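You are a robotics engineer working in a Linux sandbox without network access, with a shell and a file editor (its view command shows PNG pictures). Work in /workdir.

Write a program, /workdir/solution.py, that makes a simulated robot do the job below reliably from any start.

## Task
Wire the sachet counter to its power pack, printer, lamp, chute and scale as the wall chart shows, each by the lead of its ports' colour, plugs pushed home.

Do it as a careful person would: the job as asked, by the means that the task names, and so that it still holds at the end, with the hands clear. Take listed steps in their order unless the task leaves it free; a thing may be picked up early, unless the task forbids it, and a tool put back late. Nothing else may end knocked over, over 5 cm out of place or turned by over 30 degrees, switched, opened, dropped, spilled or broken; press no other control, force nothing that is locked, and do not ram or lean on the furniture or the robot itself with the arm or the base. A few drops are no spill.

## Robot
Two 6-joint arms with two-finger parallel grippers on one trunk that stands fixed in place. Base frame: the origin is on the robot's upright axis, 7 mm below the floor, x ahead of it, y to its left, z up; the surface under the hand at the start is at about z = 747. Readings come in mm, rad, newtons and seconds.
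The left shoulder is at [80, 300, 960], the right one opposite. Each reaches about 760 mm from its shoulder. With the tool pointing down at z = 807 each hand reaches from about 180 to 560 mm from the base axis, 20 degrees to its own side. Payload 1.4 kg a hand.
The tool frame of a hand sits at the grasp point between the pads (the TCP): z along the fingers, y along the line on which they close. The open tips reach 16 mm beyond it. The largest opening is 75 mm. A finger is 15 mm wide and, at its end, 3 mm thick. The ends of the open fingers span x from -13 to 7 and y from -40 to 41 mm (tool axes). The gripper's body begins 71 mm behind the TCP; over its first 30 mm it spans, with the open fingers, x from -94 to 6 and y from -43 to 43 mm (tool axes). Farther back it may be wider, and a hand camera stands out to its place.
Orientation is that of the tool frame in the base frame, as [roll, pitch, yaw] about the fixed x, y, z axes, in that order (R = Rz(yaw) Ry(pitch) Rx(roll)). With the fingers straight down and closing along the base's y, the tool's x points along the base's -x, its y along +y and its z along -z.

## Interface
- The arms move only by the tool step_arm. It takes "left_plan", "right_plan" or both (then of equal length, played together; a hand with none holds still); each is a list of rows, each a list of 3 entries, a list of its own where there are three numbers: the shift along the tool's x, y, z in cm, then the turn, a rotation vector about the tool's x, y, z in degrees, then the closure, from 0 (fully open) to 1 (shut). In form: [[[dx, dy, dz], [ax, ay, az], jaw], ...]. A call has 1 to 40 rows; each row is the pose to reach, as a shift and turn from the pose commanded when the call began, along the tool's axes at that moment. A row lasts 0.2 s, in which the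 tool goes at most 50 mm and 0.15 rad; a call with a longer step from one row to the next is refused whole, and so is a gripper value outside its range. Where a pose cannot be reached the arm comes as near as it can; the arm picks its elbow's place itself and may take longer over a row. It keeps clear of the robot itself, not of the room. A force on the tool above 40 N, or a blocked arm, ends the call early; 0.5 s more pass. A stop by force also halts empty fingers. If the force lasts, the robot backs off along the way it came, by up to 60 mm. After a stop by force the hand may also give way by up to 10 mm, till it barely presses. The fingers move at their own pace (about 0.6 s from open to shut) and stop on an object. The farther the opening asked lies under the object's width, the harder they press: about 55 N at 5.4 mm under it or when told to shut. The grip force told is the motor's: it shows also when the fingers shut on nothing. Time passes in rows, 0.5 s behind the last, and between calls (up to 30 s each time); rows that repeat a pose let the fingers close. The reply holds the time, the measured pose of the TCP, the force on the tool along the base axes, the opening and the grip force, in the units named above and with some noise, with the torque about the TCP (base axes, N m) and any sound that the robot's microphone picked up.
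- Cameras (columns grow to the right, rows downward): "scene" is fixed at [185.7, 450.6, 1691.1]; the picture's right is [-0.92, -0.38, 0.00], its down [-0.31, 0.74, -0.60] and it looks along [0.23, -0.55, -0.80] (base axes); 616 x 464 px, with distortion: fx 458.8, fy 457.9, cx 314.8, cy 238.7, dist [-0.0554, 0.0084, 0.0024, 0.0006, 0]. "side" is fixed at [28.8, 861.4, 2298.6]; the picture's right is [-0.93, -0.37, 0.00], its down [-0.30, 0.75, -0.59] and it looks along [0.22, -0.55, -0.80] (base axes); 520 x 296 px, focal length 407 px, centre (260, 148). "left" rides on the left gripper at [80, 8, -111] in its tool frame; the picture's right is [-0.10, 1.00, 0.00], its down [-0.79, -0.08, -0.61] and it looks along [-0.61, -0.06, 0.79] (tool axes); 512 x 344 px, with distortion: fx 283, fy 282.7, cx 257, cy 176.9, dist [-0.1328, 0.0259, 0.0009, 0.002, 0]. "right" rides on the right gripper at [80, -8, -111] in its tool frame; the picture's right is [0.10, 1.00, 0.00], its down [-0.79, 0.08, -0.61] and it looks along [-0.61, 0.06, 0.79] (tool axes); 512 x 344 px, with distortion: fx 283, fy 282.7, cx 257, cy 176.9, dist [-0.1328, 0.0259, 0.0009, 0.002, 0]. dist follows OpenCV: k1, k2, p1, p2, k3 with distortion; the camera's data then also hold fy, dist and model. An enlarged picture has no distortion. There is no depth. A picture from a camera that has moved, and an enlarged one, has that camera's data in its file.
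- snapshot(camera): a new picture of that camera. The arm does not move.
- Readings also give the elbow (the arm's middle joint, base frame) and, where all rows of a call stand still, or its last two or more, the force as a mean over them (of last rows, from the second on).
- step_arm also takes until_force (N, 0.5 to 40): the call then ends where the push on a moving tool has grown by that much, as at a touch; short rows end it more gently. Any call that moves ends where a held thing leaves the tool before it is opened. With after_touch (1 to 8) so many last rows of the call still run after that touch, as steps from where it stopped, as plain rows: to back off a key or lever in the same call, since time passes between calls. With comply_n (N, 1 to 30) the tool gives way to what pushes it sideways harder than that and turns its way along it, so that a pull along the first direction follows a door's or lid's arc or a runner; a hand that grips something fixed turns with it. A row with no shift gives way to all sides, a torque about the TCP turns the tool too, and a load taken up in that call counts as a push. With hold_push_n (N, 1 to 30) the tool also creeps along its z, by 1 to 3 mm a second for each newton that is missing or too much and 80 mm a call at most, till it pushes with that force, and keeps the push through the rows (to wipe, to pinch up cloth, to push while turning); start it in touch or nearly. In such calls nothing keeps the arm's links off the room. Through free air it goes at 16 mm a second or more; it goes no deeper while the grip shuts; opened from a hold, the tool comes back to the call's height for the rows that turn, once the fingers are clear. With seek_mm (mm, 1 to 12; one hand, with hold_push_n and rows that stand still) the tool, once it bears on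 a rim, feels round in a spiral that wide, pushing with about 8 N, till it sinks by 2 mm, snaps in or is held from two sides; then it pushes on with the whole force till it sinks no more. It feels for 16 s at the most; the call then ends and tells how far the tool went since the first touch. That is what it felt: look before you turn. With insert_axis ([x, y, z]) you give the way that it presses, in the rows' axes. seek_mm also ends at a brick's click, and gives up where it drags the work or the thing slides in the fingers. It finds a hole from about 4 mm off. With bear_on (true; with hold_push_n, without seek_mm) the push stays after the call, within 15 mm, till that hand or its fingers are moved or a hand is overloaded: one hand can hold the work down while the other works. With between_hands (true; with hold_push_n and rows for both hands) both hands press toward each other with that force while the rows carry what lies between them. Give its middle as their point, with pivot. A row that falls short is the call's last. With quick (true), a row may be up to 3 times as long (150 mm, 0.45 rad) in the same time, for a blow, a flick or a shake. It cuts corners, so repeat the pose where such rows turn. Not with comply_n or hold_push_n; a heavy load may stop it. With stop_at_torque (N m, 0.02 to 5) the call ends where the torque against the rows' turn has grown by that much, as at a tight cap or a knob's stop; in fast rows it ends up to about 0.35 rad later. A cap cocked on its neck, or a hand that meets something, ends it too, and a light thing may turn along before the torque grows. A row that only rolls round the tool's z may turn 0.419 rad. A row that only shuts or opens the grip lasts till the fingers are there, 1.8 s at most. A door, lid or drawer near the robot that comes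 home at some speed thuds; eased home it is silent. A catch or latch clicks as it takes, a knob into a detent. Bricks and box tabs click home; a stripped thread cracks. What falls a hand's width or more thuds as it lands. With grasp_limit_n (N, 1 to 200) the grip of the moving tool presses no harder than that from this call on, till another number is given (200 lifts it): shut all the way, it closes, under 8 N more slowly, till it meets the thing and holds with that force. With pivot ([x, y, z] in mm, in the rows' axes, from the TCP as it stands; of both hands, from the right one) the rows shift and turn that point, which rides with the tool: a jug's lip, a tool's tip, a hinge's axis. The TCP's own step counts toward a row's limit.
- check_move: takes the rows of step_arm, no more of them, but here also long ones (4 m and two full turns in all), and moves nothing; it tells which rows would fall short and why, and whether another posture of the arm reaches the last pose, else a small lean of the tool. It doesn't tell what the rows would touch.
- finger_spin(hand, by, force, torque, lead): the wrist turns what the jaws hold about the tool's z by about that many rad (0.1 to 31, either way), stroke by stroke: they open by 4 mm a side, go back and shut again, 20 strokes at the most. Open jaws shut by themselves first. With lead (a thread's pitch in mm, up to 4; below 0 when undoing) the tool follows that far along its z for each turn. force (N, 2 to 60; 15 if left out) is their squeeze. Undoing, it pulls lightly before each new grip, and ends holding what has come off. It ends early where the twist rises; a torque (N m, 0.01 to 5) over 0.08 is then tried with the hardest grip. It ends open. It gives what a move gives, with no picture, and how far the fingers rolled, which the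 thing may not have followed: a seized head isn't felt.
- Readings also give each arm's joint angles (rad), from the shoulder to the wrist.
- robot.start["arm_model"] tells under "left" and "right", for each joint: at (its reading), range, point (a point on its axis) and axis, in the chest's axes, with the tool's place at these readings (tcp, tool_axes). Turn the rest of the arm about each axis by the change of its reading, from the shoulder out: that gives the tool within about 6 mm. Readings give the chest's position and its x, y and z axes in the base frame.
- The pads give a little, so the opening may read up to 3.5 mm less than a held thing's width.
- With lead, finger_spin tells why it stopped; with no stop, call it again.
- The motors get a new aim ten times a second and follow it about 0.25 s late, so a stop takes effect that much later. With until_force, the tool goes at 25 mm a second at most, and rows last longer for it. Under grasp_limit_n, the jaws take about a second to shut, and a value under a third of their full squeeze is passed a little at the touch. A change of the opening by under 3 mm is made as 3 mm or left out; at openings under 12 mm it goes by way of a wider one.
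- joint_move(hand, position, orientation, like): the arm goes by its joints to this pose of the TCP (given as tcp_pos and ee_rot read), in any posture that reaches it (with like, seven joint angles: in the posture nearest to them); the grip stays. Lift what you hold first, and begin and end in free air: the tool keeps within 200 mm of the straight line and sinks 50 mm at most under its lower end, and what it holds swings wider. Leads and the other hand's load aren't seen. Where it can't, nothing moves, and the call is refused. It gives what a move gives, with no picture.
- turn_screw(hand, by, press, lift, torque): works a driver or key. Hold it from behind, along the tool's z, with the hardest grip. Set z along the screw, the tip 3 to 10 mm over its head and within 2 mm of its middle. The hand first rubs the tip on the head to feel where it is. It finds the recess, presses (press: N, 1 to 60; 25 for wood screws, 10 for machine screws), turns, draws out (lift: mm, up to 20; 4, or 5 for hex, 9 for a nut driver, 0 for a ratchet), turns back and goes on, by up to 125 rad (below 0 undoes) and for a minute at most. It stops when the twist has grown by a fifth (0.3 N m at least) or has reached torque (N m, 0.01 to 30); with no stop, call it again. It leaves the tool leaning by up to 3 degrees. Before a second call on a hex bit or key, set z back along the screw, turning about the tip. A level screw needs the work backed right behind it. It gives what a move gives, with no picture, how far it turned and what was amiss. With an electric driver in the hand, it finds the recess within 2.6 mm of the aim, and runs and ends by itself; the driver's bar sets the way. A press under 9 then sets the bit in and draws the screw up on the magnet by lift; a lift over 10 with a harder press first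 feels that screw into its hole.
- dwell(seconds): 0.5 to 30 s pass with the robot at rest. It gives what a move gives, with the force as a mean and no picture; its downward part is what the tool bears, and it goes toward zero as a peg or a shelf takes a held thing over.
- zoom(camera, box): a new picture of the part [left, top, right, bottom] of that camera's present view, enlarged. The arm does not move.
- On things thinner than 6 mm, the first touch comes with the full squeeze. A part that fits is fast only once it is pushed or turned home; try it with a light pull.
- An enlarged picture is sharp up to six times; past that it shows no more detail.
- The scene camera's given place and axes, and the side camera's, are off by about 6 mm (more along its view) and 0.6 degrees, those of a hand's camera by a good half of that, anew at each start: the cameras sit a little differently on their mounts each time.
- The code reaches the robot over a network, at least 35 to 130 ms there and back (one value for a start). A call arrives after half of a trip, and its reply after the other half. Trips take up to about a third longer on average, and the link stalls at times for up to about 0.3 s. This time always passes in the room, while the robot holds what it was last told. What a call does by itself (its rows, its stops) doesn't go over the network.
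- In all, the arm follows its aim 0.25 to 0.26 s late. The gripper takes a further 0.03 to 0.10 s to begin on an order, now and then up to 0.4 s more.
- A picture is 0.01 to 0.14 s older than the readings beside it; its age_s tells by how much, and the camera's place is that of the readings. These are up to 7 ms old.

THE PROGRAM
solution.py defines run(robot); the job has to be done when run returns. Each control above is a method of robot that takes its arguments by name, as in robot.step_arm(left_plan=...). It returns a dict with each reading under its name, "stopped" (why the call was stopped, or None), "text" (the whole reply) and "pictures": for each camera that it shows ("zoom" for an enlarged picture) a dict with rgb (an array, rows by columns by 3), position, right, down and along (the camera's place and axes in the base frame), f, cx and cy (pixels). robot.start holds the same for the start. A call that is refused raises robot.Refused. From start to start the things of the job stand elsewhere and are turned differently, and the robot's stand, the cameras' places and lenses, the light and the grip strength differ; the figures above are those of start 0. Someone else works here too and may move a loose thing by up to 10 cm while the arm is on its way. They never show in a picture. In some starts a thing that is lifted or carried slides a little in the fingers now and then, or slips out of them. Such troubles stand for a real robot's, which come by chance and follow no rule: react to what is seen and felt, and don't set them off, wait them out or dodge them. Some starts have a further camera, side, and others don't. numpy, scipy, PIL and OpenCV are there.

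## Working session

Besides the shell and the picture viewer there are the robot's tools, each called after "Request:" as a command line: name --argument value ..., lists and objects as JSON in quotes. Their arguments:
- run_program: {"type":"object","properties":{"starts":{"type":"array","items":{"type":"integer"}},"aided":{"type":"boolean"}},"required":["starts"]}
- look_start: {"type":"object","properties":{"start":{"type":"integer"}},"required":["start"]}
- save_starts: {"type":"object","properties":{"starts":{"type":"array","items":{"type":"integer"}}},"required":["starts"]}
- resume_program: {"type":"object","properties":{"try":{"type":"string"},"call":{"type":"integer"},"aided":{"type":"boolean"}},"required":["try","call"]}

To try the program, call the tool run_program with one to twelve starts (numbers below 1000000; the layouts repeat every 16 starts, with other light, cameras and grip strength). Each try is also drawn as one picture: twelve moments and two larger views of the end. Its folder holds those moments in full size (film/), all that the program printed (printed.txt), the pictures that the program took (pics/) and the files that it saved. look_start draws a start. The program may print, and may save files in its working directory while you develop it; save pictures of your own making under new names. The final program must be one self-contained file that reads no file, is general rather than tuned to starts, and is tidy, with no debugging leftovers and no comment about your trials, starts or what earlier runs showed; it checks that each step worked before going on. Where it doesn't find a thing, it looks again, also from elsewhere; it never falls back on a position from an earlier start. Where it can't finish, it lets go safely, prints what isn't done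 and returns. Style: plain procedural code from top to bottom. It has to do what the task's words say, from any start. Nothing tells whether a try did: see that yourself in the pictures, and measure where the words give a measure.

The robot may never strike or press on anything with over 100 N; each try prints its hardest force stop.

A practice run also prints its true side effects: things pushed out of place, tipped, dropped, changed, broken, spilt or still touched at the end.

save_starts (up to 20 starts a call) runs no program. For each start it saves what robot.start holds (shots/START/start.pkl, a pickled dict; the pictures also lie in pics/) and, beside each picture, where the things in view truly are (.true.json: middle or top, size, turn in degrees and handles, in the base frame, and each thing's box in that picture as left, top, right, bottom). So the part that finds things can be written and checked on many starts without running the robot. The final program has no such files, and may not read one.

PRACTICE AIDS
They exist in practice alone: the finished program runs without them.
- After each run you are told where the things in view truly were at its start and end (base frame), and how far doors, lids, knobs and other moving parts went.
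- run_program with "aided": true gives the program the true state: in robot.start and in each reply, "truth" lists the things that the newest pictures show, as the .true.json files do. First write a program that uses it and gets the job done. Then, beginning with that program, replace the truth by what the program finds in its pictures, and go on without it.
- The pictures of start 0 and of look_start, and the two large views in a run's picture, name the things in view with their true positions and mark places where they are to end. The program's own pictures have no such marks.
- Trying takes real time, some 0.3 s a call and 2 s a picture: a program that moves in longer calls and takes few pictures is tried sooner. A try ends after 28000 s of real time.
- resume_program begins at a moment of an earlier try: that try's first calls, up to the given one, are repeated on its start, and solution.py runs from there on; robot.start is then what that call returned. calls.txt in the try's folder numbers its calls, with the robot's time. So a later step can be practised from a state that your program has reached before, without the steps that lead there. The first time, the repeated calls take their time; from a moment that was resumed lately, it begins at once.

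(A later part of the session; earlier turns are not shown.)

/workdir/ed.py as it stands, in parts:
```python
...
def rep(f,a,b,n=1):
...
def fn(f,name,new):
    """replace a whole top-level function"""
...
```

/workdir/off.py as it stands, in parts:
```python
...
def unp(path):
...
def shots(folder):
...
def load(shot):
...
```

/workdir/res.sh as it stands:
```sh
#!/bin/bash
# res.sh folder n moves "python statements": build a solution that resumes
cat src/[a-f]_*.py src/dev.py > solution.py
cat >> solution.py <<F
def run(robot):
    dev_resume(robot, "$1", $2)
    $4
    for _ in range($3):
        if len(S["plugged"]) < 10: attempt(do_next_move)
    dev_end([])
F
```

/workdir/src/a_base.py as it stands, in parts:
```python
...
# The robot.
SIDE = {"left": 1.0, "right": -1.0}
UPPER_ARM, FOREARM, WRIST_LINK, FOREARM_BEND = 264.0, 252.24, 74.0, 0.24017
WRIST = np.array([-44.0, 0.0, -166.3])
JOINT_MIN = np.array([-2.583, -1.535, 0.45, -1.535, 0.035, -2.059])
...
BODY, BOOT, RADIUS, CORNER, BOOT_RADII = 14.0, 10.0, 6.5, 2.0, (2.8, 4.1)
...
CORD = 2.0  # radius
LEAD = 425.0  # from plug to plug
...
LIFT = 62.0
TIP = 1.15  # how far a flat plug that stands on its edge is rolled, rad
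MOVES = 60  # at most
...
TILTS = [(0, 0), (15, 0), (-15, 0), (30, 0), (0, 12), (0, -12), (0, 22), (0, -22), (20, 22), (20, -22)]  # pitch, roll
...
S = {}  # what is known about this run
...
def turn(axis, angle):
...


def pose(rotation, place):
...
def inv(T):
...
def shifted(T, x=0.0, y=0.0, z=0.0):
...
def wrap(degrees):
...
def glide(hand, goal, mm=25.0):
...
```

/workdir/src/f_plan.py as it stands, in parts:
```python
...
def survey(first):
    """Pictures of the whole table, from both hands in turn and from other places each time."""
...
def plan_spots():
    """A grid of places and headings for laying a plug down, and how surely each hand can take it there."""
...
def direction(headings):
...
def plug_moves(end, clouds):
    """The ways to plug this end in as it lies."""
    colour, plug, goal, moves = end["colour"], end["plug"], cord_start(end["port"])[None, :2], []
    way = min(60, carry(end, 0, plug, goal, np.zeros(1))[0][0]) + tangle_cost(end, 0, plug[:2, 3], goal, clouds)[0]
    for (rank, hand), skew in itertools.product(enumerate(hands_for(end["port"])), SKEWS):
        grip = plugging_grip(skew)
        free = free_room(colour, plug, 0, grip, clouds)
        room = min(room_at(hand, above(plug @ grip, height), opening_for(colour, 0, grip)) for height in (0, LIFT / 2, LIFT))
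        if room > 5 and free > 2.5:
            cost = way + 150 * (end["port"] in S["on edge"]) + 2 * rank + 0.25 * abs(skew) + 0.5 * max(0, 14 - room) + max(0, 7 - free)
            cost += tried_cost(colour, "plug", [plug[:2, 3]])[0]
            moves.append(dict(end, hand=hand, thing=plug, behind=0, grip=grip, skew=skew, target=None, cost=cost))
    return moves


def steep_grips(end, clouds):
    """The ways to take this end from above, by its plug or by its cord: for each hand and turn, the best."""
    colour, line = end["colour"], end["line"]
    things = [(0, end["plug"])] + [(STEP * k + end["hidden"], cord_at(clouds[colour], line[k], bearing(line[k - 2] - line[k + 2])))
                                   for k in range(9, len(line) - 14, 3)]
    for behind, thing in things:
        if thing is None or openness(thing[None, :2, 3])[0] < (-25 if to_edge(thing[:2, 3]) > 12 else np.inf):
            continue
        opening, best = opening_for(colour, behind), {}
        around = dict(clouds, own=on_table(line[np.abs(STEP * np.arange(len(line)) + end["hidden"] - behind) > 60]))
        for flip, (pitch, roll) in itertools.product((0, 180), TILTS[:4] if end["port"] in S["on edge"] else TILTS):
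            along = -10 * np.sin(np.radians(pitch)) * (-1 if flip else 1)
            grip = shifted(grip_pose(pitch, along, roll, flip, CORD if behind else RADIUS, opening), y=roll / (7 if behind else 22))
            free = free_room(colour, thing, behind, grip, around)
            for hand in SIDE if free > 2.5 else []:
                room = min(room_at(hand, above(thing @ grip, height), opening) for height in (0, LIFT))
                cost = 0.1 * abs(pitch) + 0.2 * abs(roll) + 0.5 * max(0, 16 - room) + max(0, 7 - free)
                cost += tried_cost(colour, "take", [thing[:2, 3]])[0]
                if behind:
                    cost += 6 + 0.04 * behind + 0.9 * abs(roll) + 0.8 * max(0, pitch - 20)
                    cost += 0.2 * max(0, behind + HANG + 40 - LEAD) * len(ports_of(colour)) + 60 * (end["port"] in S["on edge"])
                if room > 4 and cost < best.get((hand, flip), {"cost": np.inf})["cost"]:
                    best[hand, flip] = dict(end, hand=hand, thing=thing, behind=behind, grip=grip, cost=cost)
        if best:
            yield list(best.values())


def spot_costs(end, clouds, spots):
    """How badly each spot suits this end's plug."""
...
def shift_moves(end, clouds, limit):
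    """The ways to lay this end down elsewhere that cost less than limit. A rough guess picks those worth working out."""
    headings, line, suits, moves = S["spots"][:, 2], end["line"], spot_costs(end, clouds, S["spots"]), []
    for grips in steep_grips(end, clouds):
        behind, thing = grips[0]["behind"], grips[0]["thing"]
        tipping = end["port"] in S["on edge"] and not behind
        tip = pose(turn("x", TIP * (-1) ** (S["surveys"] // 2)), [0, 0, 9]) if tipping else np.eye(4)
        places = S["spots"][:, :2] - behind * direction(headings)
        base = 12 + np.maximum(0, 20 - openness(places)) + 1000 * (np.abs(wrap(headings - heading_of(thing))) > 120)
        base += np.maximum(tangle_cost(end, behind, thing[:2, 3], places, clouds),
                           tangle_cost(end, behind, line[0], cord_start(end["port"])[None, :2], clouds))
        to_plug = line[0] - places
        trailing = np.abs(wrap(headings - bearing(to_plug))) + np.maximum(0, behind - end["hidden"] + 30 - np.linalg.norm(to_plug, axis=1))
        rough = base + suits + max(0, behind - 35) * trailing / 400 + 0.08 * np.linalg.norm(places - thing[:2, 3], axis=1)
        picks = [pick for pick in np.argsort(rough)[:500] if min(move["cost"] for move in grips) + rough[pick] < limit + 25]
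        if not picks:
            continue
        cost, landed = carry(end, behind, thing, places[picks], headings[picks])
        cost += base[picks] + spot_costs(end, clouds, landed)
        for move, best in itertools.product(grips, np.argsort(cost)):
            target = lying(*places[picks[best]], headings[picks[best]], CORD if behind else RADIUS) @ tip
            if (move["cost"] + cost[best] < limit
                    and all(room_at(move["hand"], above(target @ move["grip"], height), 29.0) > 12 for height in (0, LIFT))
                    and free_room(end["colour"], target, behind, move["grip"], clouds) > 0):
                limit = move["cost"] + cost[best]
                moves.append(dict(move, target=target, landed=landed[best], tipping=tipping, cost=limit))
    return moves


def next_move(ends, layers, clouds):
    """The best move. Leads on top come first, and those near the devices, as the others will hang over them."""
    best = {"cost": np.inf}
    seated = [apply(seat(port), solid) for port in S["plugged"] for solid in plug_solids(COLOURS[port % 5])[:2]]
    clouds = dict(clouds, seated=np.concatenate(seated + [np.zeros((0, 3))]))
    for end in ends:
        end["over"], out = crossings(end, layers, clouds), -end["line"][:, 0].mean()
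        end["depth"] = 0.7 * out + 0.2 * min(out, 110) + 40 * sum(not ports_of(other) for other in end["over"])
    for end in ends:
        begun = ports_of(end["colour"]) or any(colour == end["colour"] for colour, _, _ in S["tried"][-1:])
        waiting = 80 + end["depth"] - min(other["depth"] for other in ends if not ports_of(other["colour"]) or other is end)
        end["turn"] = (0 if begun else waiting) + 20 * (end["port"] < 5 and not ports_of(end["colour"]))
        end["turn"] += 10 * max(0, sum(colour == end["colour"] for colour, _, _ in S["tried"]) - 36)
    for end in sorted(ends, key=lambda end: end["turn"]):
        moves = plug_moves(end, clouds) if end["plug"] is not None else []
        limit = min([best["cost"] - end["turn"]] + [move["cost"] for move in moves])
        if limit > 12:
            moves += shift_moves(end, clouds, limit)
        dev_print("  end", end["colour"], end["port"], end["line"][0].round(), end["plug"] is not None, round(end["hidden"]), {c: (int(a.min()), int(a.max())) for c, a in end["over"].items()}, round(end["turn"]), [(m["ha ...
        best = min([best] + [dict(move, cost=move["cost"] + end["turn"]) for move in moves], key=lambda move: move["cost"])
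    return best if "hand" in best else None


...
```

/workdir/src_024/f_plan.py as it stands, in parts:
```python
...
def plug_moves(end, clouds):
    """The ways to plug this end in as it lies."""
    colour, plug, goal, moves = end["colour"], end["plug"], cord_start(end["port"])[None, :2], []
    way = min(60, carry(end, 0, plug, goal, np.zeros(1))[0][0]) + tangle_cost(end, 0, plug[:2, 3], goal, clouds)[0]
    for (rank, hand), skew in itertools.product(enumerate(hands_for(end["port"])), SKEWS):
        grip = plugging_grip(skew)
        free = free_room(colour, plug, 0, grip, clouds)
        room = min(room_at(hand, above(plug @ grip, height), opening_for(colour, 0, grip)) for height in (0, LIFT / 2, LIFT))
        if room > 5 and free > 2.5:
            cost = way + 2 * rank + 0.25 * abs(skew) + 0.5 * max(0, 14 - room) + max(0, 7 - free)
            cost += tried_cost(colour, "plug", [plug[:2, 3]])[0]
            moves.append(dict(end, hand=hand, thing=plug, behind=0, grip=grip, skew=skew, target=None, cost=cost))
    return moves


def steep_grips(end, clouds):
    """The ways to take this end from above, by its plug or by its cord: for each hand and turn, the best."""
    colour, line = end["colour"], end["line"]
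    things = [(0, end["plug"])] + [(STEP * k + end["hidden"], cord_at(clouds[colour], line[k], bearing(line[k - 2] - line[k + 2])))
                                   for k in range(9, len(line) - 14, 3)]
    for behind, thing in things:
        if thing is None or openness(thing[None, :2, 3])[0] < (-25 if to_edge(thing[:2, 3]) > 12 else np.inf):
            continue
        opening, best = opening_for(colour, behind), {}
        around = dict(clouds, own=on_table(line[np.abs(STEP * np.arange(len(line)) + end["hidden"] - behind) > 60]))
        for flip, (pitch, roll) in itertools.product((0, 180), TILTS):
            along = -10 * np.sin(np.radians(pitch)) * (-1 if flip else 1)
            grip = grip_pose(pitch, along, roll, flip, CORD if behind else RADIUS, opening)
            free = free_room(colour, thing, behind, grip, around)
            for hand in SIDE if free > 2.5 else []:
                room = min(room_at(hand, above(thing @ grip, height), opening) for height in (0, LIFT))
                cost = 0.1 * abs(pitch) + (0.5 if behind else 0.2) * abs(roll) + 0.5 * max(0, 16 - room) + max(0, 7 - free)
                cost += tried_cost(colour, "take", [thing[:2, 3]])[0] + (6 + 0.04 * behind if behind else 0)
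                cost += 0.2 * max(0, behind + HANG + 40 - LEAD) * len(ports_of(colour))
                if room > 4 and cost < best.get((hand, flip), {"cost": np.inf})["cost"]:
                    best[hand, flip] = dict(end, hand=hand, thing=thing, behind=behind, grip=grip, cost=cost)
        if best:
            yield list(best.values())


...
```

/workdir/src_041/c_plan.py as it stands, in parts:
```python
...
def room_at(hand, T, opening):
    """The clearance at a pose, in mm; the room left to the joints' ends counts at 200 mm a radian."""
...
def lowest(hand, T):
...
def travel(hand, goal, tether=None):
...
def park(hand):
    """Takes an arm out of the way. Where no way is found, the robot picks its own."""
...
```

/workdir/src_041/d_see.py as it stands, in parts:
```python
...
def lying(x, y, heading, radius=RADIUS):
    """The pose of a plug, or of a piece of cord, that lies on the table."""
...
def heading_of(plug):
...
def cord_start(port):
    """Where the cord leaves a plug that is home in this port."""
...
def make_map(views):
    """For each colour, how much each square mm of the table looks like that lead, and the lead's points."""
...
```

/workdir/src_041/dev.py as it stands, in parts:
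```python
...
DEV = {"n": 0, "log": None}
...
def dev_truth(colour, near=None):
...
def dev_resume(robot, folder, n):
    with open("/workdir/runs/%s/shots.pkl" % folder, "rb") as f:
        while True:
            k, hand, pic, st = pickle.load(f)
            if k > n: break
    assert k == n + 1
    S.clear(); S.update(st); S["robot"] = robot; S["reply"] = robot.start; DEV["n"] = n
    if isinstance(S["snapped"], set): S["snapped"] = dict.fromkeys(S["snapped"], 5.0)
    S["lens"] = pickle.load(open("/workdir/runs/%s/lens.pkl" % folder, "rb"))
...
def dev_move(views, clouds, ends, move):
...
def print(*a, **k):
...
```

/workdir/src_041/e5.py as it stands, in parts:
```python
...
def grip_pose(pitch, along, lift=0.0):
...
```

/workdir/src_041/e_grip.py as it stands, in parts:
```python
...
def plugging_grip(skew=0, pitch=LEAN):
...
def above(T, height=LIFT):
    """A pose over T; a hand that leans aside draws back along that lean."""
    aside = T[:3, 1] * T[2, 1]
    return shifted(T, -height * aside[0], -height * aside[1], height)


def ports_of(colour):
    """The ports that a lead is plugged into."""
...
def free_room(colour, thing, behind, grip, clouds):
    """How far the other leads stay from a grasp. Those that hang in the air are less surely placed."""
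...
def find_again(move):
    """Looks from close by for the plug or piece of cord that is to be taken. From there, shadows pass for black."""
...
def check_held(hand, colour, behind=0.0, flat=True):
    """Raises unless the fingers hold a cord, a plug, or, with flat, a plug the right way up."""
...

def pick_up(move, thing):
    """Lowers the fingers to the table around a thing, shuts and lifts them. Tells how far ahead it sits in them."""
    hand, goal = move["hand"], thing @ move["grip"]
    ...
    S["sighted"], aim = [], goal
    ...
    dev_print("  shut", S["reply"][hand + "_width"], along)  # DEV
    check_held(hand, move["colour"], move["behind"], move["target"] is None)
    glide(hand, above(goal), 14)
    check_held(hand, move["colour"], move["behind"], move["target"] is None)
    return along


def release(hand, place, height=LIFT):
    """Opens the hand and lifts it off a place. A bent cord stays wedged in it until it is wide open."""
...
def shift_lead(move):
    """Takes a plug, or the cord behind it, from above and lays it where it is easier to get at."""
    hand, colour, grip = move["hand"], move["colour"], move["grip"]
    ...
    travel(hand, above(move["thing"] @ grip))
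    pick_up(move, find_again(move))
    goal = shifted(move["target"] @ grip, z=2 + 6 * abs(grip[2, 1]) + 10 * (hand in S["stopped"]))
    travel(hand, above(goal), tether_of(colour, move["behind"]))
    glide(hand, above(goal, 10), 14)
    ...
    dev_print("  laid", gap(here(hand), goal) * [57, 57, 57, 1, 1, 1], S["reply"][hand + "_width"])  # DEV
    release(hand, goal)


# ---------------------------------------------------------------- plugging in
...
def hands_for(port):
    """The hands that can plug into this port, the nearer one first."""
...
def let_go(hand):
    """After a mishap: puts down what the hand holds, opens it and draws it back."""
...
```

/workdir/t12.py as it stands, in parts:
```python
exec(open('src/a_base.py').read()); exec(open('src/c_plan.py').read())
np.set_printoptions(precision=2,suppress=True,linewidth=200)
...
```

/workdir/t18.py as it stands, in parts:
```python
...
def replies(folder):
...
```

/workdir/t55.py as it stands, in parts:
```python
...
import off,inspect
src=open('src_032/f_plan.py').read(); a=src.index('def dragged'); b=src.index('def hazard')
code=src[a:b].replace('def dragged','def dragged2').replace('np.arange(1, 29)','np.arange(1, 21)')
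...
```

```bash
cd /workdir && python3 - <<'E'
from ed import *
rep('a_base.py','''TIP = 1.15  # how far a flat plug that stands on its edge is rolled, rad''','''ROLL = 1.15  # how far a flat plug that stands on its edge is rolled, rad''')
rep('a_base.py','''SIDE = {"left": 1.0, "right": -1.0}
''','''SIDE = {"left": 1.0, "right": -1.0}
OTHER = {"left": "right", "right": "left"}
''')
rep('e_grip.py','''    aside = T[:3, 1] * T[2, 1]
''','''    aside = T[:3, 1] * T[2, 1] / (1 - T[2, 1] ** 2)
''')
rep('e_grip.py','''    check_held(hand, move["colour"], move["behind"], move["target"] is None)
    glide(hand, above(goal), 14)
''','''    check_held(hand, move["colour"], move["behind"], move["target"] is None)
    let_go(OTHER[hand])
    park(OTHER[hand])
    glide(hand, above(goal), 14)
''')
rep('e_grip.py','''    """Takes a plug, or the cord behind it, from above and lays it where it is easier to get at."""''',
'''    """Takes a plug, or the cord behind it, from above and sets it down where it is easier to get at. Gives the hand's pose."""''')
rep('e_grip.py','''  # DEV
    release(hand, goal)
''','''  # DEV
    return goal
''')
rep('f_plan.py','''TILTS[:4] if end["port"] in S["on edge"] else TILTS''','TILTS')
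rep('f_plan.py',''' + 60 * (end["port"] in S["on edge"])
''','''
''')
rep('f_plan.py','''        tipping = end["port"] in S["on edge"] and not behind
        tip = pose(turn("x", TIP * (-1) ** (S["surveys"] // 2)), [0, 0, 9]) if tipping else np.eye(4)
''','')
rep('f_plan.py',''' @ tip
''','''
''')
rep('f_plan.py',' tipping=tipping,','')
rep('f_plan.py','''way + 150 * (end["port"] in S["on edge"]) + 2 * rank''','''way + 2 * rank''')
rep('f_plan.py','''def next_move(''','''def rolling_moves(end, clouds):
    """The ways for a hand to roll a flat plug off its edge by the cord, and to hold it so until the other hand has it."""
    places, moves = S["spots"][:, :2], []
    suits = spot_costs(end, clouds, S["spots"]) + 0.3 * np.abs(wrap(S["spots"][:, 2] - heading_of(end["plug"])))
    for port in ports_of(end["colour"]):
        suits += 1000 * (np.linalg.norm(places - cord_start(port)[:2], axis=1) > LEAD - 130)
    for move in itertools.chain(*steep_grips(end, clouds)):
        hand, grip = move["hand"], move["grip"]
        if 50 < move["behind"] < 100 and OTHER[hand] in hands_for(end["port"]):
            rolled = pose(turn("x", -ROLL * SIDE[hand]), [0, 0, 0]) @ inv(end["plug"]) @ move["thing"]
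            hover = max(0, 2 - RADIUS - lowest(hand, rolled @ grip))
            cost = move["cost"] + 3 * hover + suits + 100 * (1 - S["handy"][OTHER[hand]](S["spots"])) + 0.2 * np.abs(S["spots"][:, 2])
            for best in np.argsort(cost)[:500]:
                target = shifted(lying(*S["spots"][best]) @ rolled, z=hover)
                if (all(room_at(hand, above(target @ grip, height), 17.0) > 6 for height in (0, LIFT / 2, LIFT))
                        and free_room(end["colour"], target, move["behind"], grip, clouds) > 0):
                    moves.append(dict(move, target=target, landed=S["spots"][best], cost=cost[best], hover=hover))
                    break
    return moves


def next_move(''')
E
cat > t58.py <<'E'
from off import *
import time
for a in sys.argv[1:]:
    folder,ns=a.split(':'); D=pickle.load(open(f'cache/{folder}.pkl','rb'))
    lo,hi=map(int,ns.split('-'))
    S.clear(); S.update(D[0]['S']); plan_spots(); keep={k:S[k] for k in ('spots','handy')}
    for d in D:
        if not lo<=d['n']<=hi: continue
        S.clear(); S.update(d['S']); S.update(keep); S['tried']=[]
        for e in d['ends']:
            if e['colour']=='blue' and e['plug'] is not None:
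                t=time.time(); M=sorted(rolling_moves(e,d['clouds']),key=lambda m:m['cost'])
                print(folder,d['n'],e['plug'][:2,3].round(),round(heading_of(e['plug'])),hands_for(e['port']),'%.0fs'%(time.time()-t),len(M),[(m['hand'][0],int(m['behind']),m['landed'].astype(int).tolist(),round(m['hover']),round(m['cost'])) for m in M[:3]])
E
python3 t58.py 041_start3005:800-1000 032_start215:920-1100 024_start43:690-860
```

```text
041_start3005 815 [ -61. -138.] 5 ['left', 'right'] 0s 5 [('l', 60, [-70, -210, 0], 9, 39), ('l', 60, [-90, -435, -20], 11, 62), ('r', 60, [-110, -135, 0], 13, 77)]
041_start3005 859 [ -84. -326.] -80 ['left', 'right'] 0s 0 []
041_start3005 896 [-165. -315.] -95 ['left', 'right'] 0s 9 [('r', 75, [-90, -160, -60], 0, 33), ('r', 60, [-130, -160, -100], 9, 86), ('l', 60, [-130, -435, -40], 22, 118)]
041_start3005 937 [-174. -388.] -85 ['left', 'right'] 0s 4 [('r', 75, [-130, -110, -80], 7, 81), ('r', 90, [-130, -160, -100], 37, 187), ('l', 75, [-110, -310, -40], 74, 282)]
041_start3005 975 [-172. -359.] -90 ['left', 'right'] 0s 6 [('r', 60, [-110, -160, -100], 8, 109), ('l', 60, [-90, -435, -20], 28, 134), ('r', 90, [-90, -85, -60], 32, 167)]
032_start215 931 [-191. -298.] 75 ['left', 'right'] 0s 9 [('l', 60, [-90, -310, 40], 15, 87), ('r', 60, [-170, -260, -40], 13, 95), ('r', 75, [-170, -260, 0], 18, 100)]
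032_start215 972 [-201. -193.] 20 ['left', 'right'] 0s 9 [('l', 90, [-70, -210, 0], 1, 21), ('l', 75, [-70, -210, 0], 14, 60), ('l', 60, [-70, -210, 0], 21, 81)]
032_start215 1004 [-200. -194.] 20 ['left', 'right'] 0s 8 [('l', 90, [-70, -210, 0], 2, 24), ('l', 75, [-70, -210, 0], 15, 62), ('l', 60, [-70, -210, 0], 20, 77)]
032_start215 1048 [-198. -131.] 35 ['left', 'right'] 0s 9 [('l', 90, [-70, -110, 0], 0, 21), ('l', 75, [-70, -210, 0], 14, 63), ('l', 60, [-70, -210, 0], 20, 82)]
032_start215 1088 [-219. -320.] 30 ['left', 'right'] 0s 9 [('r', 60, [-70, -110, 0], 54, 179), ('r', 75, [-70, -110, 0], 65, 214), ('l', 90, [-90, -335, 20], 70, 244)]
024_start43 696 [ -77. -162.] 45 ['right', 'left'] 0s 0 []
024_start43 733 [ -79. -158.] 45 ['right', 'left'] 0s 0 []
024_start43 775 [-167. -104.] 90 ['right', 'left'] 0s 6 [('l', 75, [-90, -335, 40], 9, 75), ('l', 60, [-90, -335, 40], 9, 75), ('l', 90, [-90, -335, 40], 9, 76)]
024_start43 812 [-173. -105.] 90 ['right', 'left'] 0s 6 [('l', 75, [-90, -335, 40], 7, 70), ('l', 90, [-90, -335, 40], 7, 70), ('l', 60, [-90, -335, 40], 8, 71)]
024_start43 852 [-160.  -55.] 40 ['right', 'left'] 0s 9 [('l', 90, [-90, -160, 40], 24, 91), ('l', 75, [-90, -160, 40], 42, 147), ('l', 60, [-90, -160, 40], 53, 179)]
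```

```bash
cd /workdir && python3 - <<'E'
from ed import *
rep('a_base.py','''ROLL = 1.15  # how far a flat plug that stands on its edge is rolled, rad''','''ROLL = 1.5  # how far a flat plug that stands on its edge is rolled, rad''')
rep('f_plan.py','def steep_grips(end, clouds):','def steep_grips(end, clouds, tilts):')
rep('f_plan.py','itertools.product((0, 180), TILTS)','itertools.product((0, 180), tilts)')
rep('f_plan.py','for grips in steep_grips(end, clouds):','for grips in steep_grips(end, clouds, TILTS):')
fn('f_plan.py','rolling_moves','''
def rolling_moves(end, clouds, hand):
    """The ways for a hand to roll a flat plug off its edge by the cord, and to hold it so until the other hand has it."""
    places, headings, moves = S["spots"][:, :2], S["spots"][:, 2], []
    suits = spot_costs(end, clouds, S["spots"]) + 60 * (1 - S["handy"][OTHER[hand]](S["spots"])) + np.maximum(0, places[:, 0] + 110)
    suits += 0.1 * np.abs(wrap(headings - heading_of(end["plug"]))) + np.maximum(0, np.abs(headings) - 40)
    for port in ports_of(end["colour"]):
        suits += 1000 * (np.linalg.norm(places - 75 * direction(headings) - cord_start(port)[:2], axis=1) > LEAD - 160)
    for move in itertools.chain(*steep_grips(end, clouds, [(0, 22 * SIDE[hand])])):
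        if move["hand"] == hand and 50 < move["behind"] < 100:
            rolled = pose(turn("x", -ROLL * SIDE[hand]), [-move["behind"], 0, -2])
            plug = rolled @ inv(move["thing"]) @ end["plug"]
            cost = move["cost"] + suits + max(4 * plug[2, 3], -0.3 * plug[2, 3])
            for best in np.argsort(cost)[:500]:
                spot = lying(*S["spots"][best])
                if (all(room_at(hand, above(spot @ rolled @ move["grip"], height), 17.0) > 6 for height in (0, LIFT / 2, LIFT))
                        and free_room(end["colour"], spot @ rolled, move["behind"], move["grip"], clouds) > 0):
                    then = dict(end, hand=OTHER[hand], thing=lying(*(spot @ plug)[:2, 3], heading_of(spot @ plug)),
                                behind=0, grip=plugging_grip(), skew=0, target=None)
                    moves.append(dict(move, target=spot @ rolled, landed=S["spots"][best], cost=cost[best], then=then, rise=plug[2, 3]))
                    break
    return moves
''')
E
sed -i "s/rolling_moves(e,d\['clouds'\])/[m for h in hands_for(e['port']) for m in rolling_moves(e,d['clouds'],OTHER[h])]/; s/'hover'/'rise'/" t58.py
python3 t58.py 041_start3005:800-1000 032_start215:920-1100 024_start43:690-860; B=0 SC=0.5 python3 mp.py 041_start3005:815,896 032_start215:931,1088 024_start43:696,775
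```

```text
041_start3005 815 [ -61. -138.] 5 ['left', 'right'] 0s 0 []
041_start3005 859 [ -84. -326.] -80 ['left', 'right'] 0s 0 []
041_start3005 896 [-165. -315.] -95 ['left', 'right'] 1s 0 []
041_start3005 937 [-174. -388.] -85 ['left', 'right'] 0s 0 []
041_start3005 975 [-172. -359.] -90 ['left', 'right'] 0s 0 []
032_start215 931 [-191. -298.] 75 ['left', 'right'] 0s 3 [('r', 75, [-110, -285, -40], -23, 68), ('r', 90, [-110, -210, -20], -28, 72), ('r', 60, [-130, -210, -20], -14, 77)]
032_start215 972 [-201. -193.] 20 ['left', 'right'] 0s 4 [('r', 90, [-110, -185, -20], -57, 71), ('r', 75, [-110, -285, -40], -55, 72), ('r', 60, [-130, -210, -20], -47, 82)]
032_start215 1004 [-200. -194.] 20 ['left', 'right'] 0s 4 [('r', 75, [-110, -285, -40], -57, 74), ('r', 90, [-110, -210, -20], -57, 75), ('r', 60, [-130, -210, -20], -46, 81)]
032_start215 1048 [-198. -131.] 35 ['left', 'right'] 0s 6 [('r', 90, [-110, -185, -20], -54, 72), ('r', 75, [-110, -285, -40], -54, 73), ('r', 60, [-130, -210, -20], -48, 85)]
032_start215 1088 [-219. -320.] 30 ['left', 'right'] 0s 1 [('r', 60, [-130, -210, -20], -49, 83)]
024_start43 696 [ -77. -162.] 45 ['right', 'left'] 0s 0 []
024_start43 733 [ -79. -158.] 45 ['right', 'left'] 0s 0 []
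024_start43 775 [-167. -104.] 90 ['right', 'left'] 1s 0 []
024_start43 812 [-173. -105.] 90 ['right', 'left'] 1s 0 []
024_start43 852 [-160.  -55.] 40 ['right', 'left'] 1s 0 []
```

View /workdir/v/m.png

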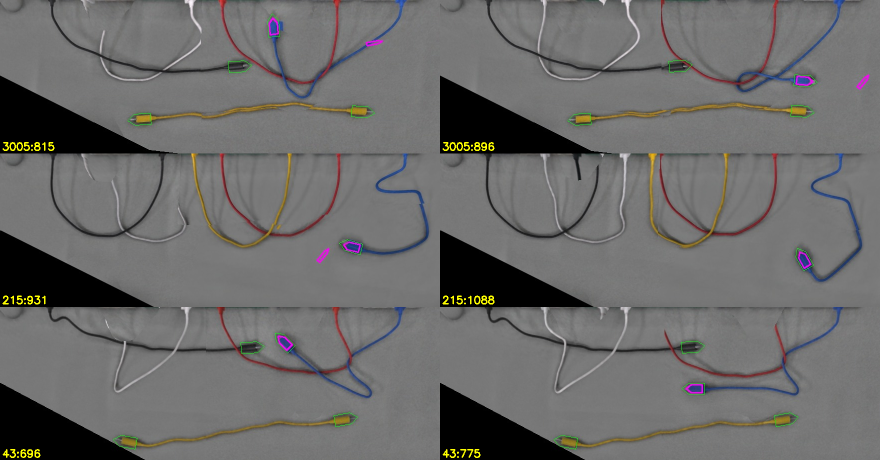

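```bash
cd /workdir && cat > t59.py <<'E'
from off import *
for a in sys.argv[1:]:
    folder,ns=a.split(':'); D=pickle.load(open(f'cache/{folder}.pkl','rb'))
    S.clear(); S.update(D[0]['S']); plan_spots(); keep={k:S[k] for k in ('spots','handy')}
    for d in D:
        if d['n'] not in map(int,ns.split(',')): continue
        S.clear(); S.update(d['S']); S.update(keep); S['tried']=[]
        for e in d['ends']:
            if e['colour']=='blue' and e['plug'] is not None:
                for h in SIDE:
                    print(d['n'],h,[(r,[(int(m['behind']),round(m['grip'][0,0]),round(m['cost'])) for m in itertools.chain(*steep_grips(e,d['clouds'],[(0,r*SIDE[h])])) if m['hand']==h and m['behind']<100]) for r in (0,12,22)])
for h in SIDE:
  for flip in (0,180):
    g=grip_pose(0,0,0,flip,CORD,15)
    rolled=pose(turn("x", -1.12 * SIDE[h]), [-75, 0, 0])
    ok=np.array([all(room_at(h, above(lying(*s) @ rolled @ g, height), 17.0) > 6 for height in (0,LIFT)) for s in S['spots'][S['handy'][OTHER[h]](S['spots'])>0.7]])
    P=S['spots'][S['handy'][OTHER[h]](S['spots'])>0.7][ok]
    print(h,flip,round(g[0,0]),ok.sum(),len(ok),[(int(hd),P[P[:,2]==hd][:,:2].min(0).astype(int).tolist(),P[P[:,2]==hd][:,:2].max(0).astype(int).tolist()) for hd in np.unique(P[:,2]) if abs(hd)<90])
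E
python3 t59.py 041_start3005:815,896 024_start43:696,775
```

```text
815 left [(0, [(60, 1, 8), (75, -1, 11)]), (12, []), (22, [])]
815 right [(0, [(75, -1, 17)]), (12, [(60, -1, 27), (75, -1, 25)]), (22, [(60, -1, 33), (75, -1, 37)])]
896 left [(0, []), (12, []), (22, [])]
896 right [(0, [(0, -1, 0), (0, 1, 0), (60, -1, 8), (60, 1, 8), (75, -1, 9), (75, 1, 9), (90, -1, 10), (90, 1, 15)]), (12, [(0, -1, 2), (0, 1, 2), (60, -1, 22), (60, 1, 22), (75, -1, 22), (75, 1, 22), (90, -1, 23), (90, 1, 23)]), (22, [(60, -1, 33), (60, 1, 33), (75, -1, 33), (75, 1, 33), (90, -1, 37), (90, 1, 34)])]
696 left [(0, []), (12, []), (22, [])]
696 right [(0, []), (12, [(45, -1, 25)]), (22, [(45, -1, 36)])]
775 left [(0, []), (12, []), (22, [])]
775 right [(0, [(0, -1, 0), (45, -1, 8), (45, 1, 8), (60, -1, 8), (60, 1, 8), (75, -1, 9), (75, 1, 10), (90, -1, 11), (90, 1, 11)]), (12, [(0, -1, 2), (45, -1, 21), (45, 1, 21), (60, -1, 22), (60, 1, 22), (75, -1, 22), (75, 1, 22), (90, -1, 23), (90, 1, 23)]), (22, [(0, -1, 4), (45, -1, 32), (45, 1, 32), (60, -1, 33), (60, 1, 33), (75, -1, 33), (75, 1, 33), (90, -1, 34), (90, 1, 34)])]
left 0 -1 220 1517 [(-20, [-190, -360], [-170, 15]), (0, [-190, -385], [-50, 165]), (20, [-110, -360], [-50, 165]), (40, [-70, -310], [-70, -235])]
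left 180 1 118 1517 [(0, [-190, -410], [-50, -160]), (20, [-110, -360], [-50, -10])]
right 0 -1 201 1409 [(-20, [-110, -210], [-50, 315]), (0, [-170, -185], [-50, 340]), (20, [-190, -85], [-170, 315])]
right 180 1 88 1409 [(-20, [-110, -10], [-50, 340]), (0, [-150, 165], [-50, 390])]
```

```bash
cd /workdir && mkdir -p src_handover && cp src/[a-f]_*.py src_handover/ && cp src_041/[a-f]_*.py src/ && ls -d src_* && python3 - <<'E'
from off import *
for f,n in (('041_start3005',526),('024_start43',586),('032_start215',781),('028_start24',813),('028_start75',835),('028_start31',681)):
    L=[s[0] for s in unp(f'runs/{f}/shots.pkl') if n-30<s[0]<n+12]; print(f,L)
    D=[d for d in pickle.load(open(f'cache/{f}.pkl','rb')) if d['n']==n][0]; print({k:(v if not isinstance(v,np.ndarray) else v.round(1).tolist()) for k,v in D['move'].items()})
    S.clear(); S.update(D['S']); last=None
    for k,aim,r in unp(f'runs/{f}/replies.pkl'):
        if n-5<k<n+130:
            S['reply']=r; t=[x for x in dev_truth(D['move']['colour']) if x[0]<-30]
            if t:
                x=t[0].round()
                if last is None or np.abs(x-last).max()>5: print('  ',k,x.astype(int).tolist(),end=''); last=x
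    print()
E
```

```text
src_022
src_023
src_024
src_028
src_031
src_032
src_041
src_handover
src_v1
041_start3005 [497, 511, 512, 515, 516, 521, 522, 525, 526, 530]
{'hand': 'left', 'colour': 'blue', 'port': 4, 'behind': 135.0, 'thing': [-131.0, -127.0, 109.0], 'target': [-173.0, -222.0, 40.0], 'ok': True}
   524 [-134, 1, -34, 89, 90]   536 [-134, -4, -29, 93, 71]   538 [-91, -129, -24, 65, 57]   539 [-79, -124, -32, 57, 81]   540 [-82, -118, -32, 103, 90]   541 [-82, -117, -32, 40, 90]   542 [-77, -126, -30, 45, 90]   543 [-55, -99, -30, 33, 90]   635 [-60, -93, 15, 40, 84]   637 [-63, -188, 37, 21, 84]   638 [-63, -188, -12, 20, 85]   639 [-61, -191, -27, 16, 89]   640 [-56, -192, -31, -84, 92]   641 [-55, -195, -32, -16, 90]
024_start43 [571, 572, 575, 576, 581, 582, 585, 586, 591]
{'hand': 'right', 'colour': 'blue', 'port': 4, 'behind': 180.0, 'thing': [-95.0, -163.0, 88.0], 'target': [-121.0, -337.0, 80.0], 'ok': True}
   584 [-80, 17, -26, 61, 90]   597 [-74, 5, -23, 55, 73]   599 [-115, -157, -25, 84, 77]   600 [-114, -149, -28, 87, 90]   601 [-120, -151, -24, 89, 90]   602 [-126, -149, -26, 76, 90]   604 [-124, -125, -26, -146, 90]   606 [-124, -122, -26, 71, 90]   630 [-124, -121, -26, 65, 90]   631 [-125, -121, -26, 54, 90]   633 [-123, -121, -26, 65, 90]   634 [-119, -133, -20, 84, 72]   636 [-111, -203, -17, 92, 63]   637 [-100, -198, -26, 138, 89]   638 [-101, -198, -26, 50, 90]   639 [-99, -194, -26, -67, 90]   640 [-100, -194, -26, -50, 90]   641 [-94, -172, -26, -26, 90]   643 [-91, -164, -26, 17, 90]   672 [-88, -155, -26, 21, 90]   673 [-78, -158, -26, -145, 90]   675 [-80, -154, -26, 22, 90]   710 [-81, -151, -26, 63, 90]   711 [-80, -151, -26, 91, 90]   712 [-81, -150, -26, 24, 90]
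032_start215 [766, 767, 770, 771, 776, 777, 780, 781, 785]
{'hand': 'left', 'colour': 'blue', 'port': 4, 'behind': 225.0, 'thing': [-93.0, -215.0, 96.0], 'target': [-131.0, -282.0, 100.0], 'ok': True}
   779 [-113, -8, -32, 96, 88]   791 [-107, -15, -29, 97, 78]   793 [-87, -100, -29, 149, 85]   794 [-88, -89, -28, -129, 90]   796 [-89, -88, -30, -118, 90]   797 [-89, -88, -30, -136, 90]   798 [-91, -86, -30, -42, 90]   826 [-92, -88, -30, -16, 90]   827 [-98, -95, -29, 127, 86]   829 [-98, -135, -27, 177, 76]   830 [-94, -123, -30, -114, 90]   831 [-90, -128, -30, 101, 90]   832 [-94, -126, -28, -103, 90]   834 [-97, -149, -30, -138, 90]   867 [-102, -150, -30, -126, 90]   868 [-109, -156, -26, 144, 75]   870 [-171, -307, -23, 140, 66]   871 [-168, -296, -30, 159, 90]   872 [-170, -300, -30, 39, 90]   873 [-170, -302, -30, -57, 90]   874 [-171, -304, -30, -103, 90]   875 [-180, -315, -29, -119, 90]   877 [-184, -309, -30, -86, 90]   907 [-187, -310, -30, 70, 90]   909 [-187, -307, -30, -87, 90]
028_start24 [798, 799, 802, 803, 808, 809, 812, 813, 816]
{'hand': 'left', 'colour': 'white', 'port': 1, 'behind': 180.0, 'thing': [-124.0, 13.0, -81.0], 'target': [-121.0, 192.0, -80.0], 'ok': True}
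   811 [-108, -168, -30, -88, 90]   819 [-102, -168, -30, -86, 90]   822 [-95, -155, -28, -71, 83]   824 [-95, 20, -24, 4, 72]   825 [-78, 14, -29, 96, 89]   828 [-89, 15, -26, 55, 85]   829 [-84, -2, -28, -85, 90]   865 [-90, -4, -28, 127, 90]   866 [-90, -4, -28, 136, 90]   867 [-90, -5, -28, -88, 90]   897 [-93, -5, -27, 135, 90]   898 [-95, -6, 23, 138, 91]   900 [-89, 40, 45, -22, 91]   901 [-82, 52, -10, -21, 91]   902 [-79, 59, -20, -21, 91]   903 [-76, 58, -24, -7, 86]   904 [-83, 53, -13, -10, 87]   905 [-53, 16, -26, -52, 90]   907 [-46, 13, -28, -75, 90]   936 [-48, 11, -26, -59, 90]   937 [-63, -1, 31, -59, 90]   939 [-185, 30, 31, -79, 90]   940 [-172, 31, -12, -79, 90]   941 [-163, 33, -24, -78, 89]   942 [-168, 25, -24, -74, 86]
028_start75 [820, 821, 824, 825, 830, 831, 834, 835, 841]
{'hand': 'right', 'colour': 'blue', 'port': 4, 'behind': 165.0, 'thing': [-76.0, -144.0, 98.0], 'target': [-101.0, -322.0, 100.0], 'ok': True}
   833 [-107, 34, -17, 100, 81]   847 [-100, 18, -7, 106, 60]   849 [-142, -164, -16, -10, 57]   850 [-136, -147, -25, -78, 76]   851 [-137, -143, -26, -80, 83]   853 [-132, -148, -26, -73, 83]   854 [-148, -152, -20, -14, 68]   856 [-141, -92, -26, 78, 90]   884 [-145, -102, -19, 39, 69]   886 [-128, -140, -17, -28, 62]   887 [-127, -127, -24, -58, 85]   888 [-130, -131, -26, 12, 90]   889 [-130, -131, -26, -3, 90]   890 [-130, -130, -26, -26, 90]   891 [-132, -123, -26, 68, 90]   924 [-134, -119, -26, -111, 90]   926 [-138, -119, -24, 67, 90]   928 [-147, -115, -26, 68, 90]
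028_start31 [666, 667, 670, 671, 676, 677, 680, 681, 686]
{'hand': 'right', 'colour': 'blue', 'port': 4, 'behind': 135.0, 'thing': [-131.0, -144.0, 97.0], 'target': [-113.0, -268.0, 80.0], 'ok': True}
   679 [-137, -3, -27, 93, 90]   692 [-132, -11, -22, 90, 72]   694 [-105, -131, -19, 102, 66]   695 [-98, -125, -26, 95, 84]   696 [-98, -124, -27, 93, 90]   698 [-98, -114, -27, 82, 90]   699 [-98, -107, -27, 73, 90]   733 [-103, -107, 28, 73, 90]   735 [-60, -95, 35, 2, 91]   736 [-47, -95, 3, 2, 90]   750 [-44, -97, -6, 2, 86]   765 [-45, -95, 0, 1, 84]   777 [-47, -104, -12, 0, 80]   778 [-45, -97, -2, 0, 84]   781 [-33, -95, 7, 0, 90]   791 [-49, -104, -9, 1, 85]   792 [-47, -97, 2, 1, 89]   795 [-30, -92, 9, 0, 88]   807 [-44, -100, -3, 1, 84]   810 [-62, -100, -9, 1, 85]
```

```bash
cd /workdir && for a in 041_start3005:526 024_start43:586 032_start215:781 028_start24:813 028_start75:835; do ./lg.sh ${a%:*} MOVE 200 ${a#*:} ${a#*:}; done
python3 - <<'E'
from ed import *
rep('e_grip.py','def pick_up(move, thing):','def pick_up(move, thing, height=LIFT):')
rep('e_grip.py','''    glide(hand, above(goal), 14)
    check_held''','''    glide(hand, above(goal, height), 14)
    check_held''')
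rep('e_grip.py','''    pick_up(move, find_again(move))
''','''    pick_up(move, find_again(move), move["height"])
''')
rep('e_grip.py','''travel(hand, above(goal), tether_of''','''travel(hand, above(goal, move["height"]), tether_of''')
E
cat >> src/dev.py <<'E'
def dev_redo(hand, colour, port, behind, thing, target, pitch, height):
    for k, v in {"on edge": set(), "sighted": [], "edge": np.array([0, 0, 999.]), "suspect": [], "stopped": set()}.items(): S.setdefault(k, v)
    thing, target = lying(*thing, CORD), lying(*target, CORD)
    grips = [grip_pose(pitch, -10 * np.sin(np.radians(pitch)) * (-1 if flip else 1), 0, flip, CORD, 15.0) for flip in (0, 180)]
    grip = max(grips, key=lambda g: min(room_at(hand, T @ g, 15.0) for T in (thing, target)))
    shift_lead(dict(hand=hand, colour=colour, port=port, behind=behind, thing=thing, target=target, grip=grip, height=height))
    dev_look()
def dev_look():
    views = survey(min(SIDE, key=is_parked)); layers, clouds = make_map(views)
    dev_move(views, clouds, [], None)
E
sed -i 's/if isinstance(S\["snapped"\], set): S\["snapped"\] = dict.fromkeys(S\["snapped"\], 5.0)/S["snapped"] = dict.fromkeys(S.get("snapped", []), 5.0)/' src/dev.py
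cat > t60.py <<'E'
from off import *
f=sorted(glob.glob('runs/*'))[-1] if len(sys.argv)<3 else glob.glob('runs/'+sys.argv[2]+'*')[0]
S.update(unp(f+'/shots.pkl')[0][3]); last=None
for k,aim,r in unp(f+'/replies.pkl'):
    S['reply']=r; t=[x for x in dev_truth(sys.argv[1]) if x[0]<-30]
    if t:
        x=t[0].round()
        if last is None or np.abs(x-last).max()>1: print(k,x.astype(int).tolist(),end=' '); last=x
print()
E
./res.sh 041_start3005 525 0 "dev_redo('left','blue',4,135,(-131,-127,109),(-173,-222,40),0,24)"
```

```text
[526] MOVE left blue 4 behind 135.0 [([-131, -127, 109.]), ([-173, -222, 40.])] grip [-0. 0. -1.] 91 
[586] MOVE right blue 4 behind 180.0 [([-95, -163, 88.]), ([-121, -337, 80.])] grip [0. -0.2 -1.] 87 
[781] MOVE left blue 4 behind 225.0 [([-93, -215, 96.]), ([-131, -282, 100.])] grip [-0.3 0. -1.] 115 
[813] MOVE left white 1 behind 180.0 [([-124, 13, -81.]), ([-121, 192, -80.])] grip [0.3 0. -1.] 48 
[835] MOVE right blue 4 behind 165.0 [([-76, -144, 98.]), ([-101, -322, 100.])] grip [0. -0.2 -1.] 84 
```

Request:
resume_program --try "041_start3005" --call 525 --aided true

```text
start 3005: the program ran to its end; ended at 697 s after 41 calls; force stops 0; side effects: none; picture: runs/042_start3005/film.png
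truly, at the start (base frame, mm): black lead middle [317.0, 108.0, 739.0]; black plug middle [268.0, 310.0, 743.0], turned 28.0 degrees; black plug middle [315.0, -105.0, 743.0], turned -177.0 degrees; white lead middle [382.0, 210.0, 739.0]; white plug middle [305.0, 409.0, 743.0], turned 17.0 degrees; white plug middle [402.0, 6.0, 743.0], turned 164.0 degrees; yellow lead middle [272.0, 1.0, 739.0]; yellow plug middle [227.0, 214.0, 743.0], turned 8.0 degrees; yellow plug middle [306.0, -214.0, 743.0], turned -171.0 degrees; red lead middle [439.0, 50.0, 739.0]; red plug middle [418.0, 266.0, 743.0], turned 14.0 degrees; red plug middle [434.0, -168.0, 743.0], turned -179.0 degrees; blue lead middle [343.0, -3.0, 739.0]; blue plug middle [341.0, 211.0, 743.0], turned 2.0 degrees; blue plug middle [413.0, -196.0, 743.0], turned -137.0 degrees; large check weight middle [432.0, 499.0, 769.0], turned 6.0 degrees
truly, at the end (base frame, mm): black lead middle [345.0, 246.0, 754.0]; black plug middle [432.0, 410.0, 777.0], turned -83.0 degrees; black plug middle [345.0, 34.0, 743.0], turned -173.0 degrees; white lead middle [353.0, 225.0, 756.0]; white plug middle [443.0, 308.0, 777.0], turned -85.0 degrees; white plug middle [458.0, 162.0, 777.0], turned -80.0 degrees; yellow lead middle [272.0, 1.0, 739.0]; yellow plug middle [228.0, 214.0, 743.0], turned 9.0 degrees; yellow plug middle [308.0, -214.0, 743.0], turned -171.0 degrees; red lead middle [381.0, -60.0, 758.0]; red plug middle [472.0, 64.0, 777.0], turned -83.0 degrees; red plug middle [494.0, -141.0, 776.0], turned -85.0 degrees; blue lead middle [366.0, -170.0, 747.0]; blue plug middle [398.0, 4.0, 743.0], turned -37.0 degrees; blue plug middle [506.0, -258.0, 776.0], turned -85.0 degrees; large check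 weight middle [432.0, 499.0, 769.0], turned 6.0 degrees
home 0 plugged 6 setbacks 0
```

```bash
cd /workdir && python3 t60.py blue && sed -i 's/target, pitch, height):/target, pitch, height, roll=0):/; s/    grips = \[grip_pose(pitch, -10 \* np.sin(np.radians(pitch)) \* (-1 if flip else 1), 0, flip, CORD, 15.0) for flip in (0, 180)\]/    grips = [shifted(grip_pose(pitch * (-1 if flip else 1), -10 * np.sin(np.radians(pitch)), roll, flip, CORD, 15.0), y=roll \/ 7) for flip in (0, 180)]/' src/dev.py && python3 - <<'E'
from off import *
print(grip_pose(15,0,0,0)[:3,2], grip_pose(-15,0,0,180)[:3,2], grip_pose(0,0,12,0)[:3,2])
E
./res.sh 032_start215 780 0 "dev_redo('left','blue',4,225,(-93,-215,96),(-131,-282,100),-15,24)"
```

```text
527 [-134, 1, -34, 89, 90] 538 [-135, 4, -34, 91, 90] 540 [-103, -107, -31, 78, 77] 541 [-96, -107, -32, 75, 82] 542 [-87, -108, -34, 71, 90] 543 [-85, -109, -34, 69, 90] 544 [-84, -108, -34, 57, 90] 545 [-84, -105, -34, 46, 90] 
[ 0.26  0.   -0.97] [ 0.26 -0.   -0.97] [ 0.    0.21 -0.98]
```

Request:
resume_program --try "032_start215" --call 780 --aided true

```text
start 215: the program crashed; ended at 925 s after 4 calls; force stops 0; side effects: none; picture: runs/043_start215/film.png
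truly, at the start (base frame, mm): black lead middle [423.0, 242.0, 753.0]; black plug middle [415.0, 429.0, 755.0], turned 53.0 degrees; black plug middle [317.0, 62.0, 755.0], turned 142.0 degrees; white lead middle [394.0, 228.0, 752.0]; white plug middle [376.0, 422.0, 755.0], turned -21.0 degrees; white plug middle [450.0, 38.0, 755.0], turned -174.0 degrees; yellow lead middle [246.0, 99.0, 751.0]; yellow plug middle [291.0, 270.0, 755.0], turned -64.0 degrees; yellow plug middle [350.0, -77.0, 755.0], turned -126.0 degrees; red lead middle [493.0, 92.0, 751.0]; red plug middle [494.0, 308.0, 755.0], turned -4.0 degrees; red plug middle [548.0, -115.0, 755.0], turned -153.0 degrees; blue lead middle [375.0, 150.0, 751.0]; blue plug middle [289.0, 341.0, 755.0], turned 43.0 degrees; blue plug middle [433.0, -53.0, 755.0], turned -142.0 degrees; large check weight middle [457.0, 573.0, 780.0], turned 9.0 degrees
truly, at the end (base frame, mm): black lead middle [373.0, 375.0, 768.0]; black plug middle [461.0, 485.0, 788.0], turned -80.0 degrees; black plug middle [490.0, 289.0, 788.0], turned -82.0 degrees; white lead middle [405.0, 254.0, 765.0]; white plug middle [476.0, 383.0, 788.0], turned -80.0 degrees; white plug middle [498.0, 239.0, 788.0], turned -80.0 degrees; yellow lead middle [411.0, 94.0, 768.0]; yellow plug middle [508.0, 191.0, 788.0], turned -82.0 degrees; yellow plug middle [534.0, 23.0, 788.0], turned -81.0 degrees; red lead middle [430.0, 21.0, 766.0]; red plug middle [516.0, 141.0, 788.0], turned -81.0 degrees; red plug middle [547.0, -63.0, 788.0], turned -82.0 degrees; blue lead middle [461.0, -24.0, 769.0]; blue plug middle [391.0, 182.0, 755.0], turned 17.0 degrees; blue plug middle [565.0, -180.0, 788.0], turned -81.0 degrees
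Traceback (most recent call last):
  File "solution.py", line 1888, in run
    dev_redo('left','blue',4,225,(-93,-215,96),(-131,-282,100),-15,24)
    ~~~~~~~~^^^^^^^^^^^^^^^^^^^^^^^^^^^^^^^^^^^^^^^^^^^^^^^^^^^^^^^^^^
  File "solution.py", line 1881, in dev_redo
    shift_lead(dict(hand=hand, colour=colour, port=port, behind=behind, thing=thing, target=target, grip=grip, height=height))
    ~~~~~~~~~~^^^^^^^^^^^^^^^^^^^^^^^^^^^^^^^^^^^^^^^^^^^^^^^^^^^^^^^^^^^^^^^^^^^^^^^^^^^^^^^^^^^^^^^^^^^^^^^^^^^^^^^^^^^^^^^^
  File "solution.py", line 1232, in shift_lead
    pick_up(move, find_again(move), move["height"])
                  ~~~~~~~~~~^^^^^^
  File "solution.py", line 1177, in find_again
    raise Trouble("another lead is in the way of the %s one" % colour)
<run_path>.Trouble: another lead is in the way of the blue one
```

```bash
cd /workdir && python3 t60.py blue; ./res.sh 024_start43 585 0 "dev_redo('right','blue',4,180,(-95,-163,88),(-121,-337,80),0,24,-12)"
```

```text
782 [-113, -8, -32, 96, 88] 
```

Request:
resume_program --try "024_start43" --call 585 --aided true

```text
start 43: the program ran to its end; ended at 722 s after 43 calls; force stops 0; side effects: none; picture: runs/044_start43/film.png
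truly, at the start (base frame, mm): black lead middle [384.0, 93.0, 746.0]; black plug middle [364.0, 287.0, 749.0], turned -18.0 degrees; black plug middle [351.0, -115.0, 750.0], turned 157.0 degrees; white lead middle [438.0, 28.0, 745.0]; white plug middle [438.0, 221.0, 750.0], turned -29.0 degrees; white plug middle [419.0, -183.0, 749.0], turned 162.0 degrees; yellow lead middle [281.0, -45.0, 745.0]; yellow plug middle [254.0, 169.0, 749.0], turned -11.0 degrees; yellow plug middle [312.0, -260.0, 749.0], turned -170.0 degrees; red lead middle [503.0, -73.0, 745.0]; red plug middle [506.0, 145.0, 749.0], turned -1.0 degrees; red plug middle [501.0, -291.0, 749.0], turned 178.0 degrees; blue lead middle [380.0, -7.0, 746.0]; blue plug middle [408.0, 208.0, 750.0], turned -12.0 degrees; blue plug middle [374.0, -224.0, 749.0], turned -180.0 degrees; large check weight middle [511.0, 410.0, 775.0], turned 2.0 degrees
truly, at the end (base frame, mm): black lead middle [451.0, 148.0, 755.0]; black plug middle [505.0, 322.0, 783.0], turned -87.0 degrees; black plug middle [438.0, -66.0, 749.0], turned 175.0 degrees; white lead middle [413.0, 155.0, 773.0]; white plug middle [508.0, 219.0, 783.0], turned -88.0 degrees; white plug middle [513.0, 74.0, 783.0], turned 92.0 degrees; yellow lead middle [281.0, -45.0, 745.0]; yellow plug middle [254.0, 169.0, 749.0], turned -11.0 degrees; yellow plug middle [312.0, -260.0, 749.0], turned -170.0 degrees; red lead middle [440.0, -173.0, 764.0]; red plug middle [519.0, -26.0, 783.0], turned -87.0 degrees; red plug middle [524.0, -233.0, 782.0], turned -88.0 degrees; blue lead middle [421.0, -272.0, 751.0]; blue plug middle [455.0, -86.0, 749.0], turned -17.0 degrees; blue plug middle [529.0, -351.0, 783.0], turned -87.0 degrees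; large check weight middle [511.0, 410.0, 775.0], turned 2.0 degrees
home 0 plugged 6 setbacks 0
```

```bash
cd /workdir && python3 t60.py blue; sed -i 's/height, roll=0):/height, roll=0, max=max):/' src/dev.py;  ./res.sh 032_start215 780 0 "dev_redo('left','blue',4,225,(-93,-215,96),(-131,-282,100),-15,24,0,min)"
```

```text
587 [-80, 17, -26, 61, 90] 599 [-76, 15, -26, 61, 90] 601 [-88, -127, -26, 81, 82] 602 [-88, -128, -27, 82, 87] 603 [-88, -128, -28, 83, 90] 604 [-87, -128, -28, 85, 90] 605 [-86, -131, -28, 94, 90] 607 [-86, -129, -25, 93, 77] 609 [-80, -101, -28, 72, 90] 
```

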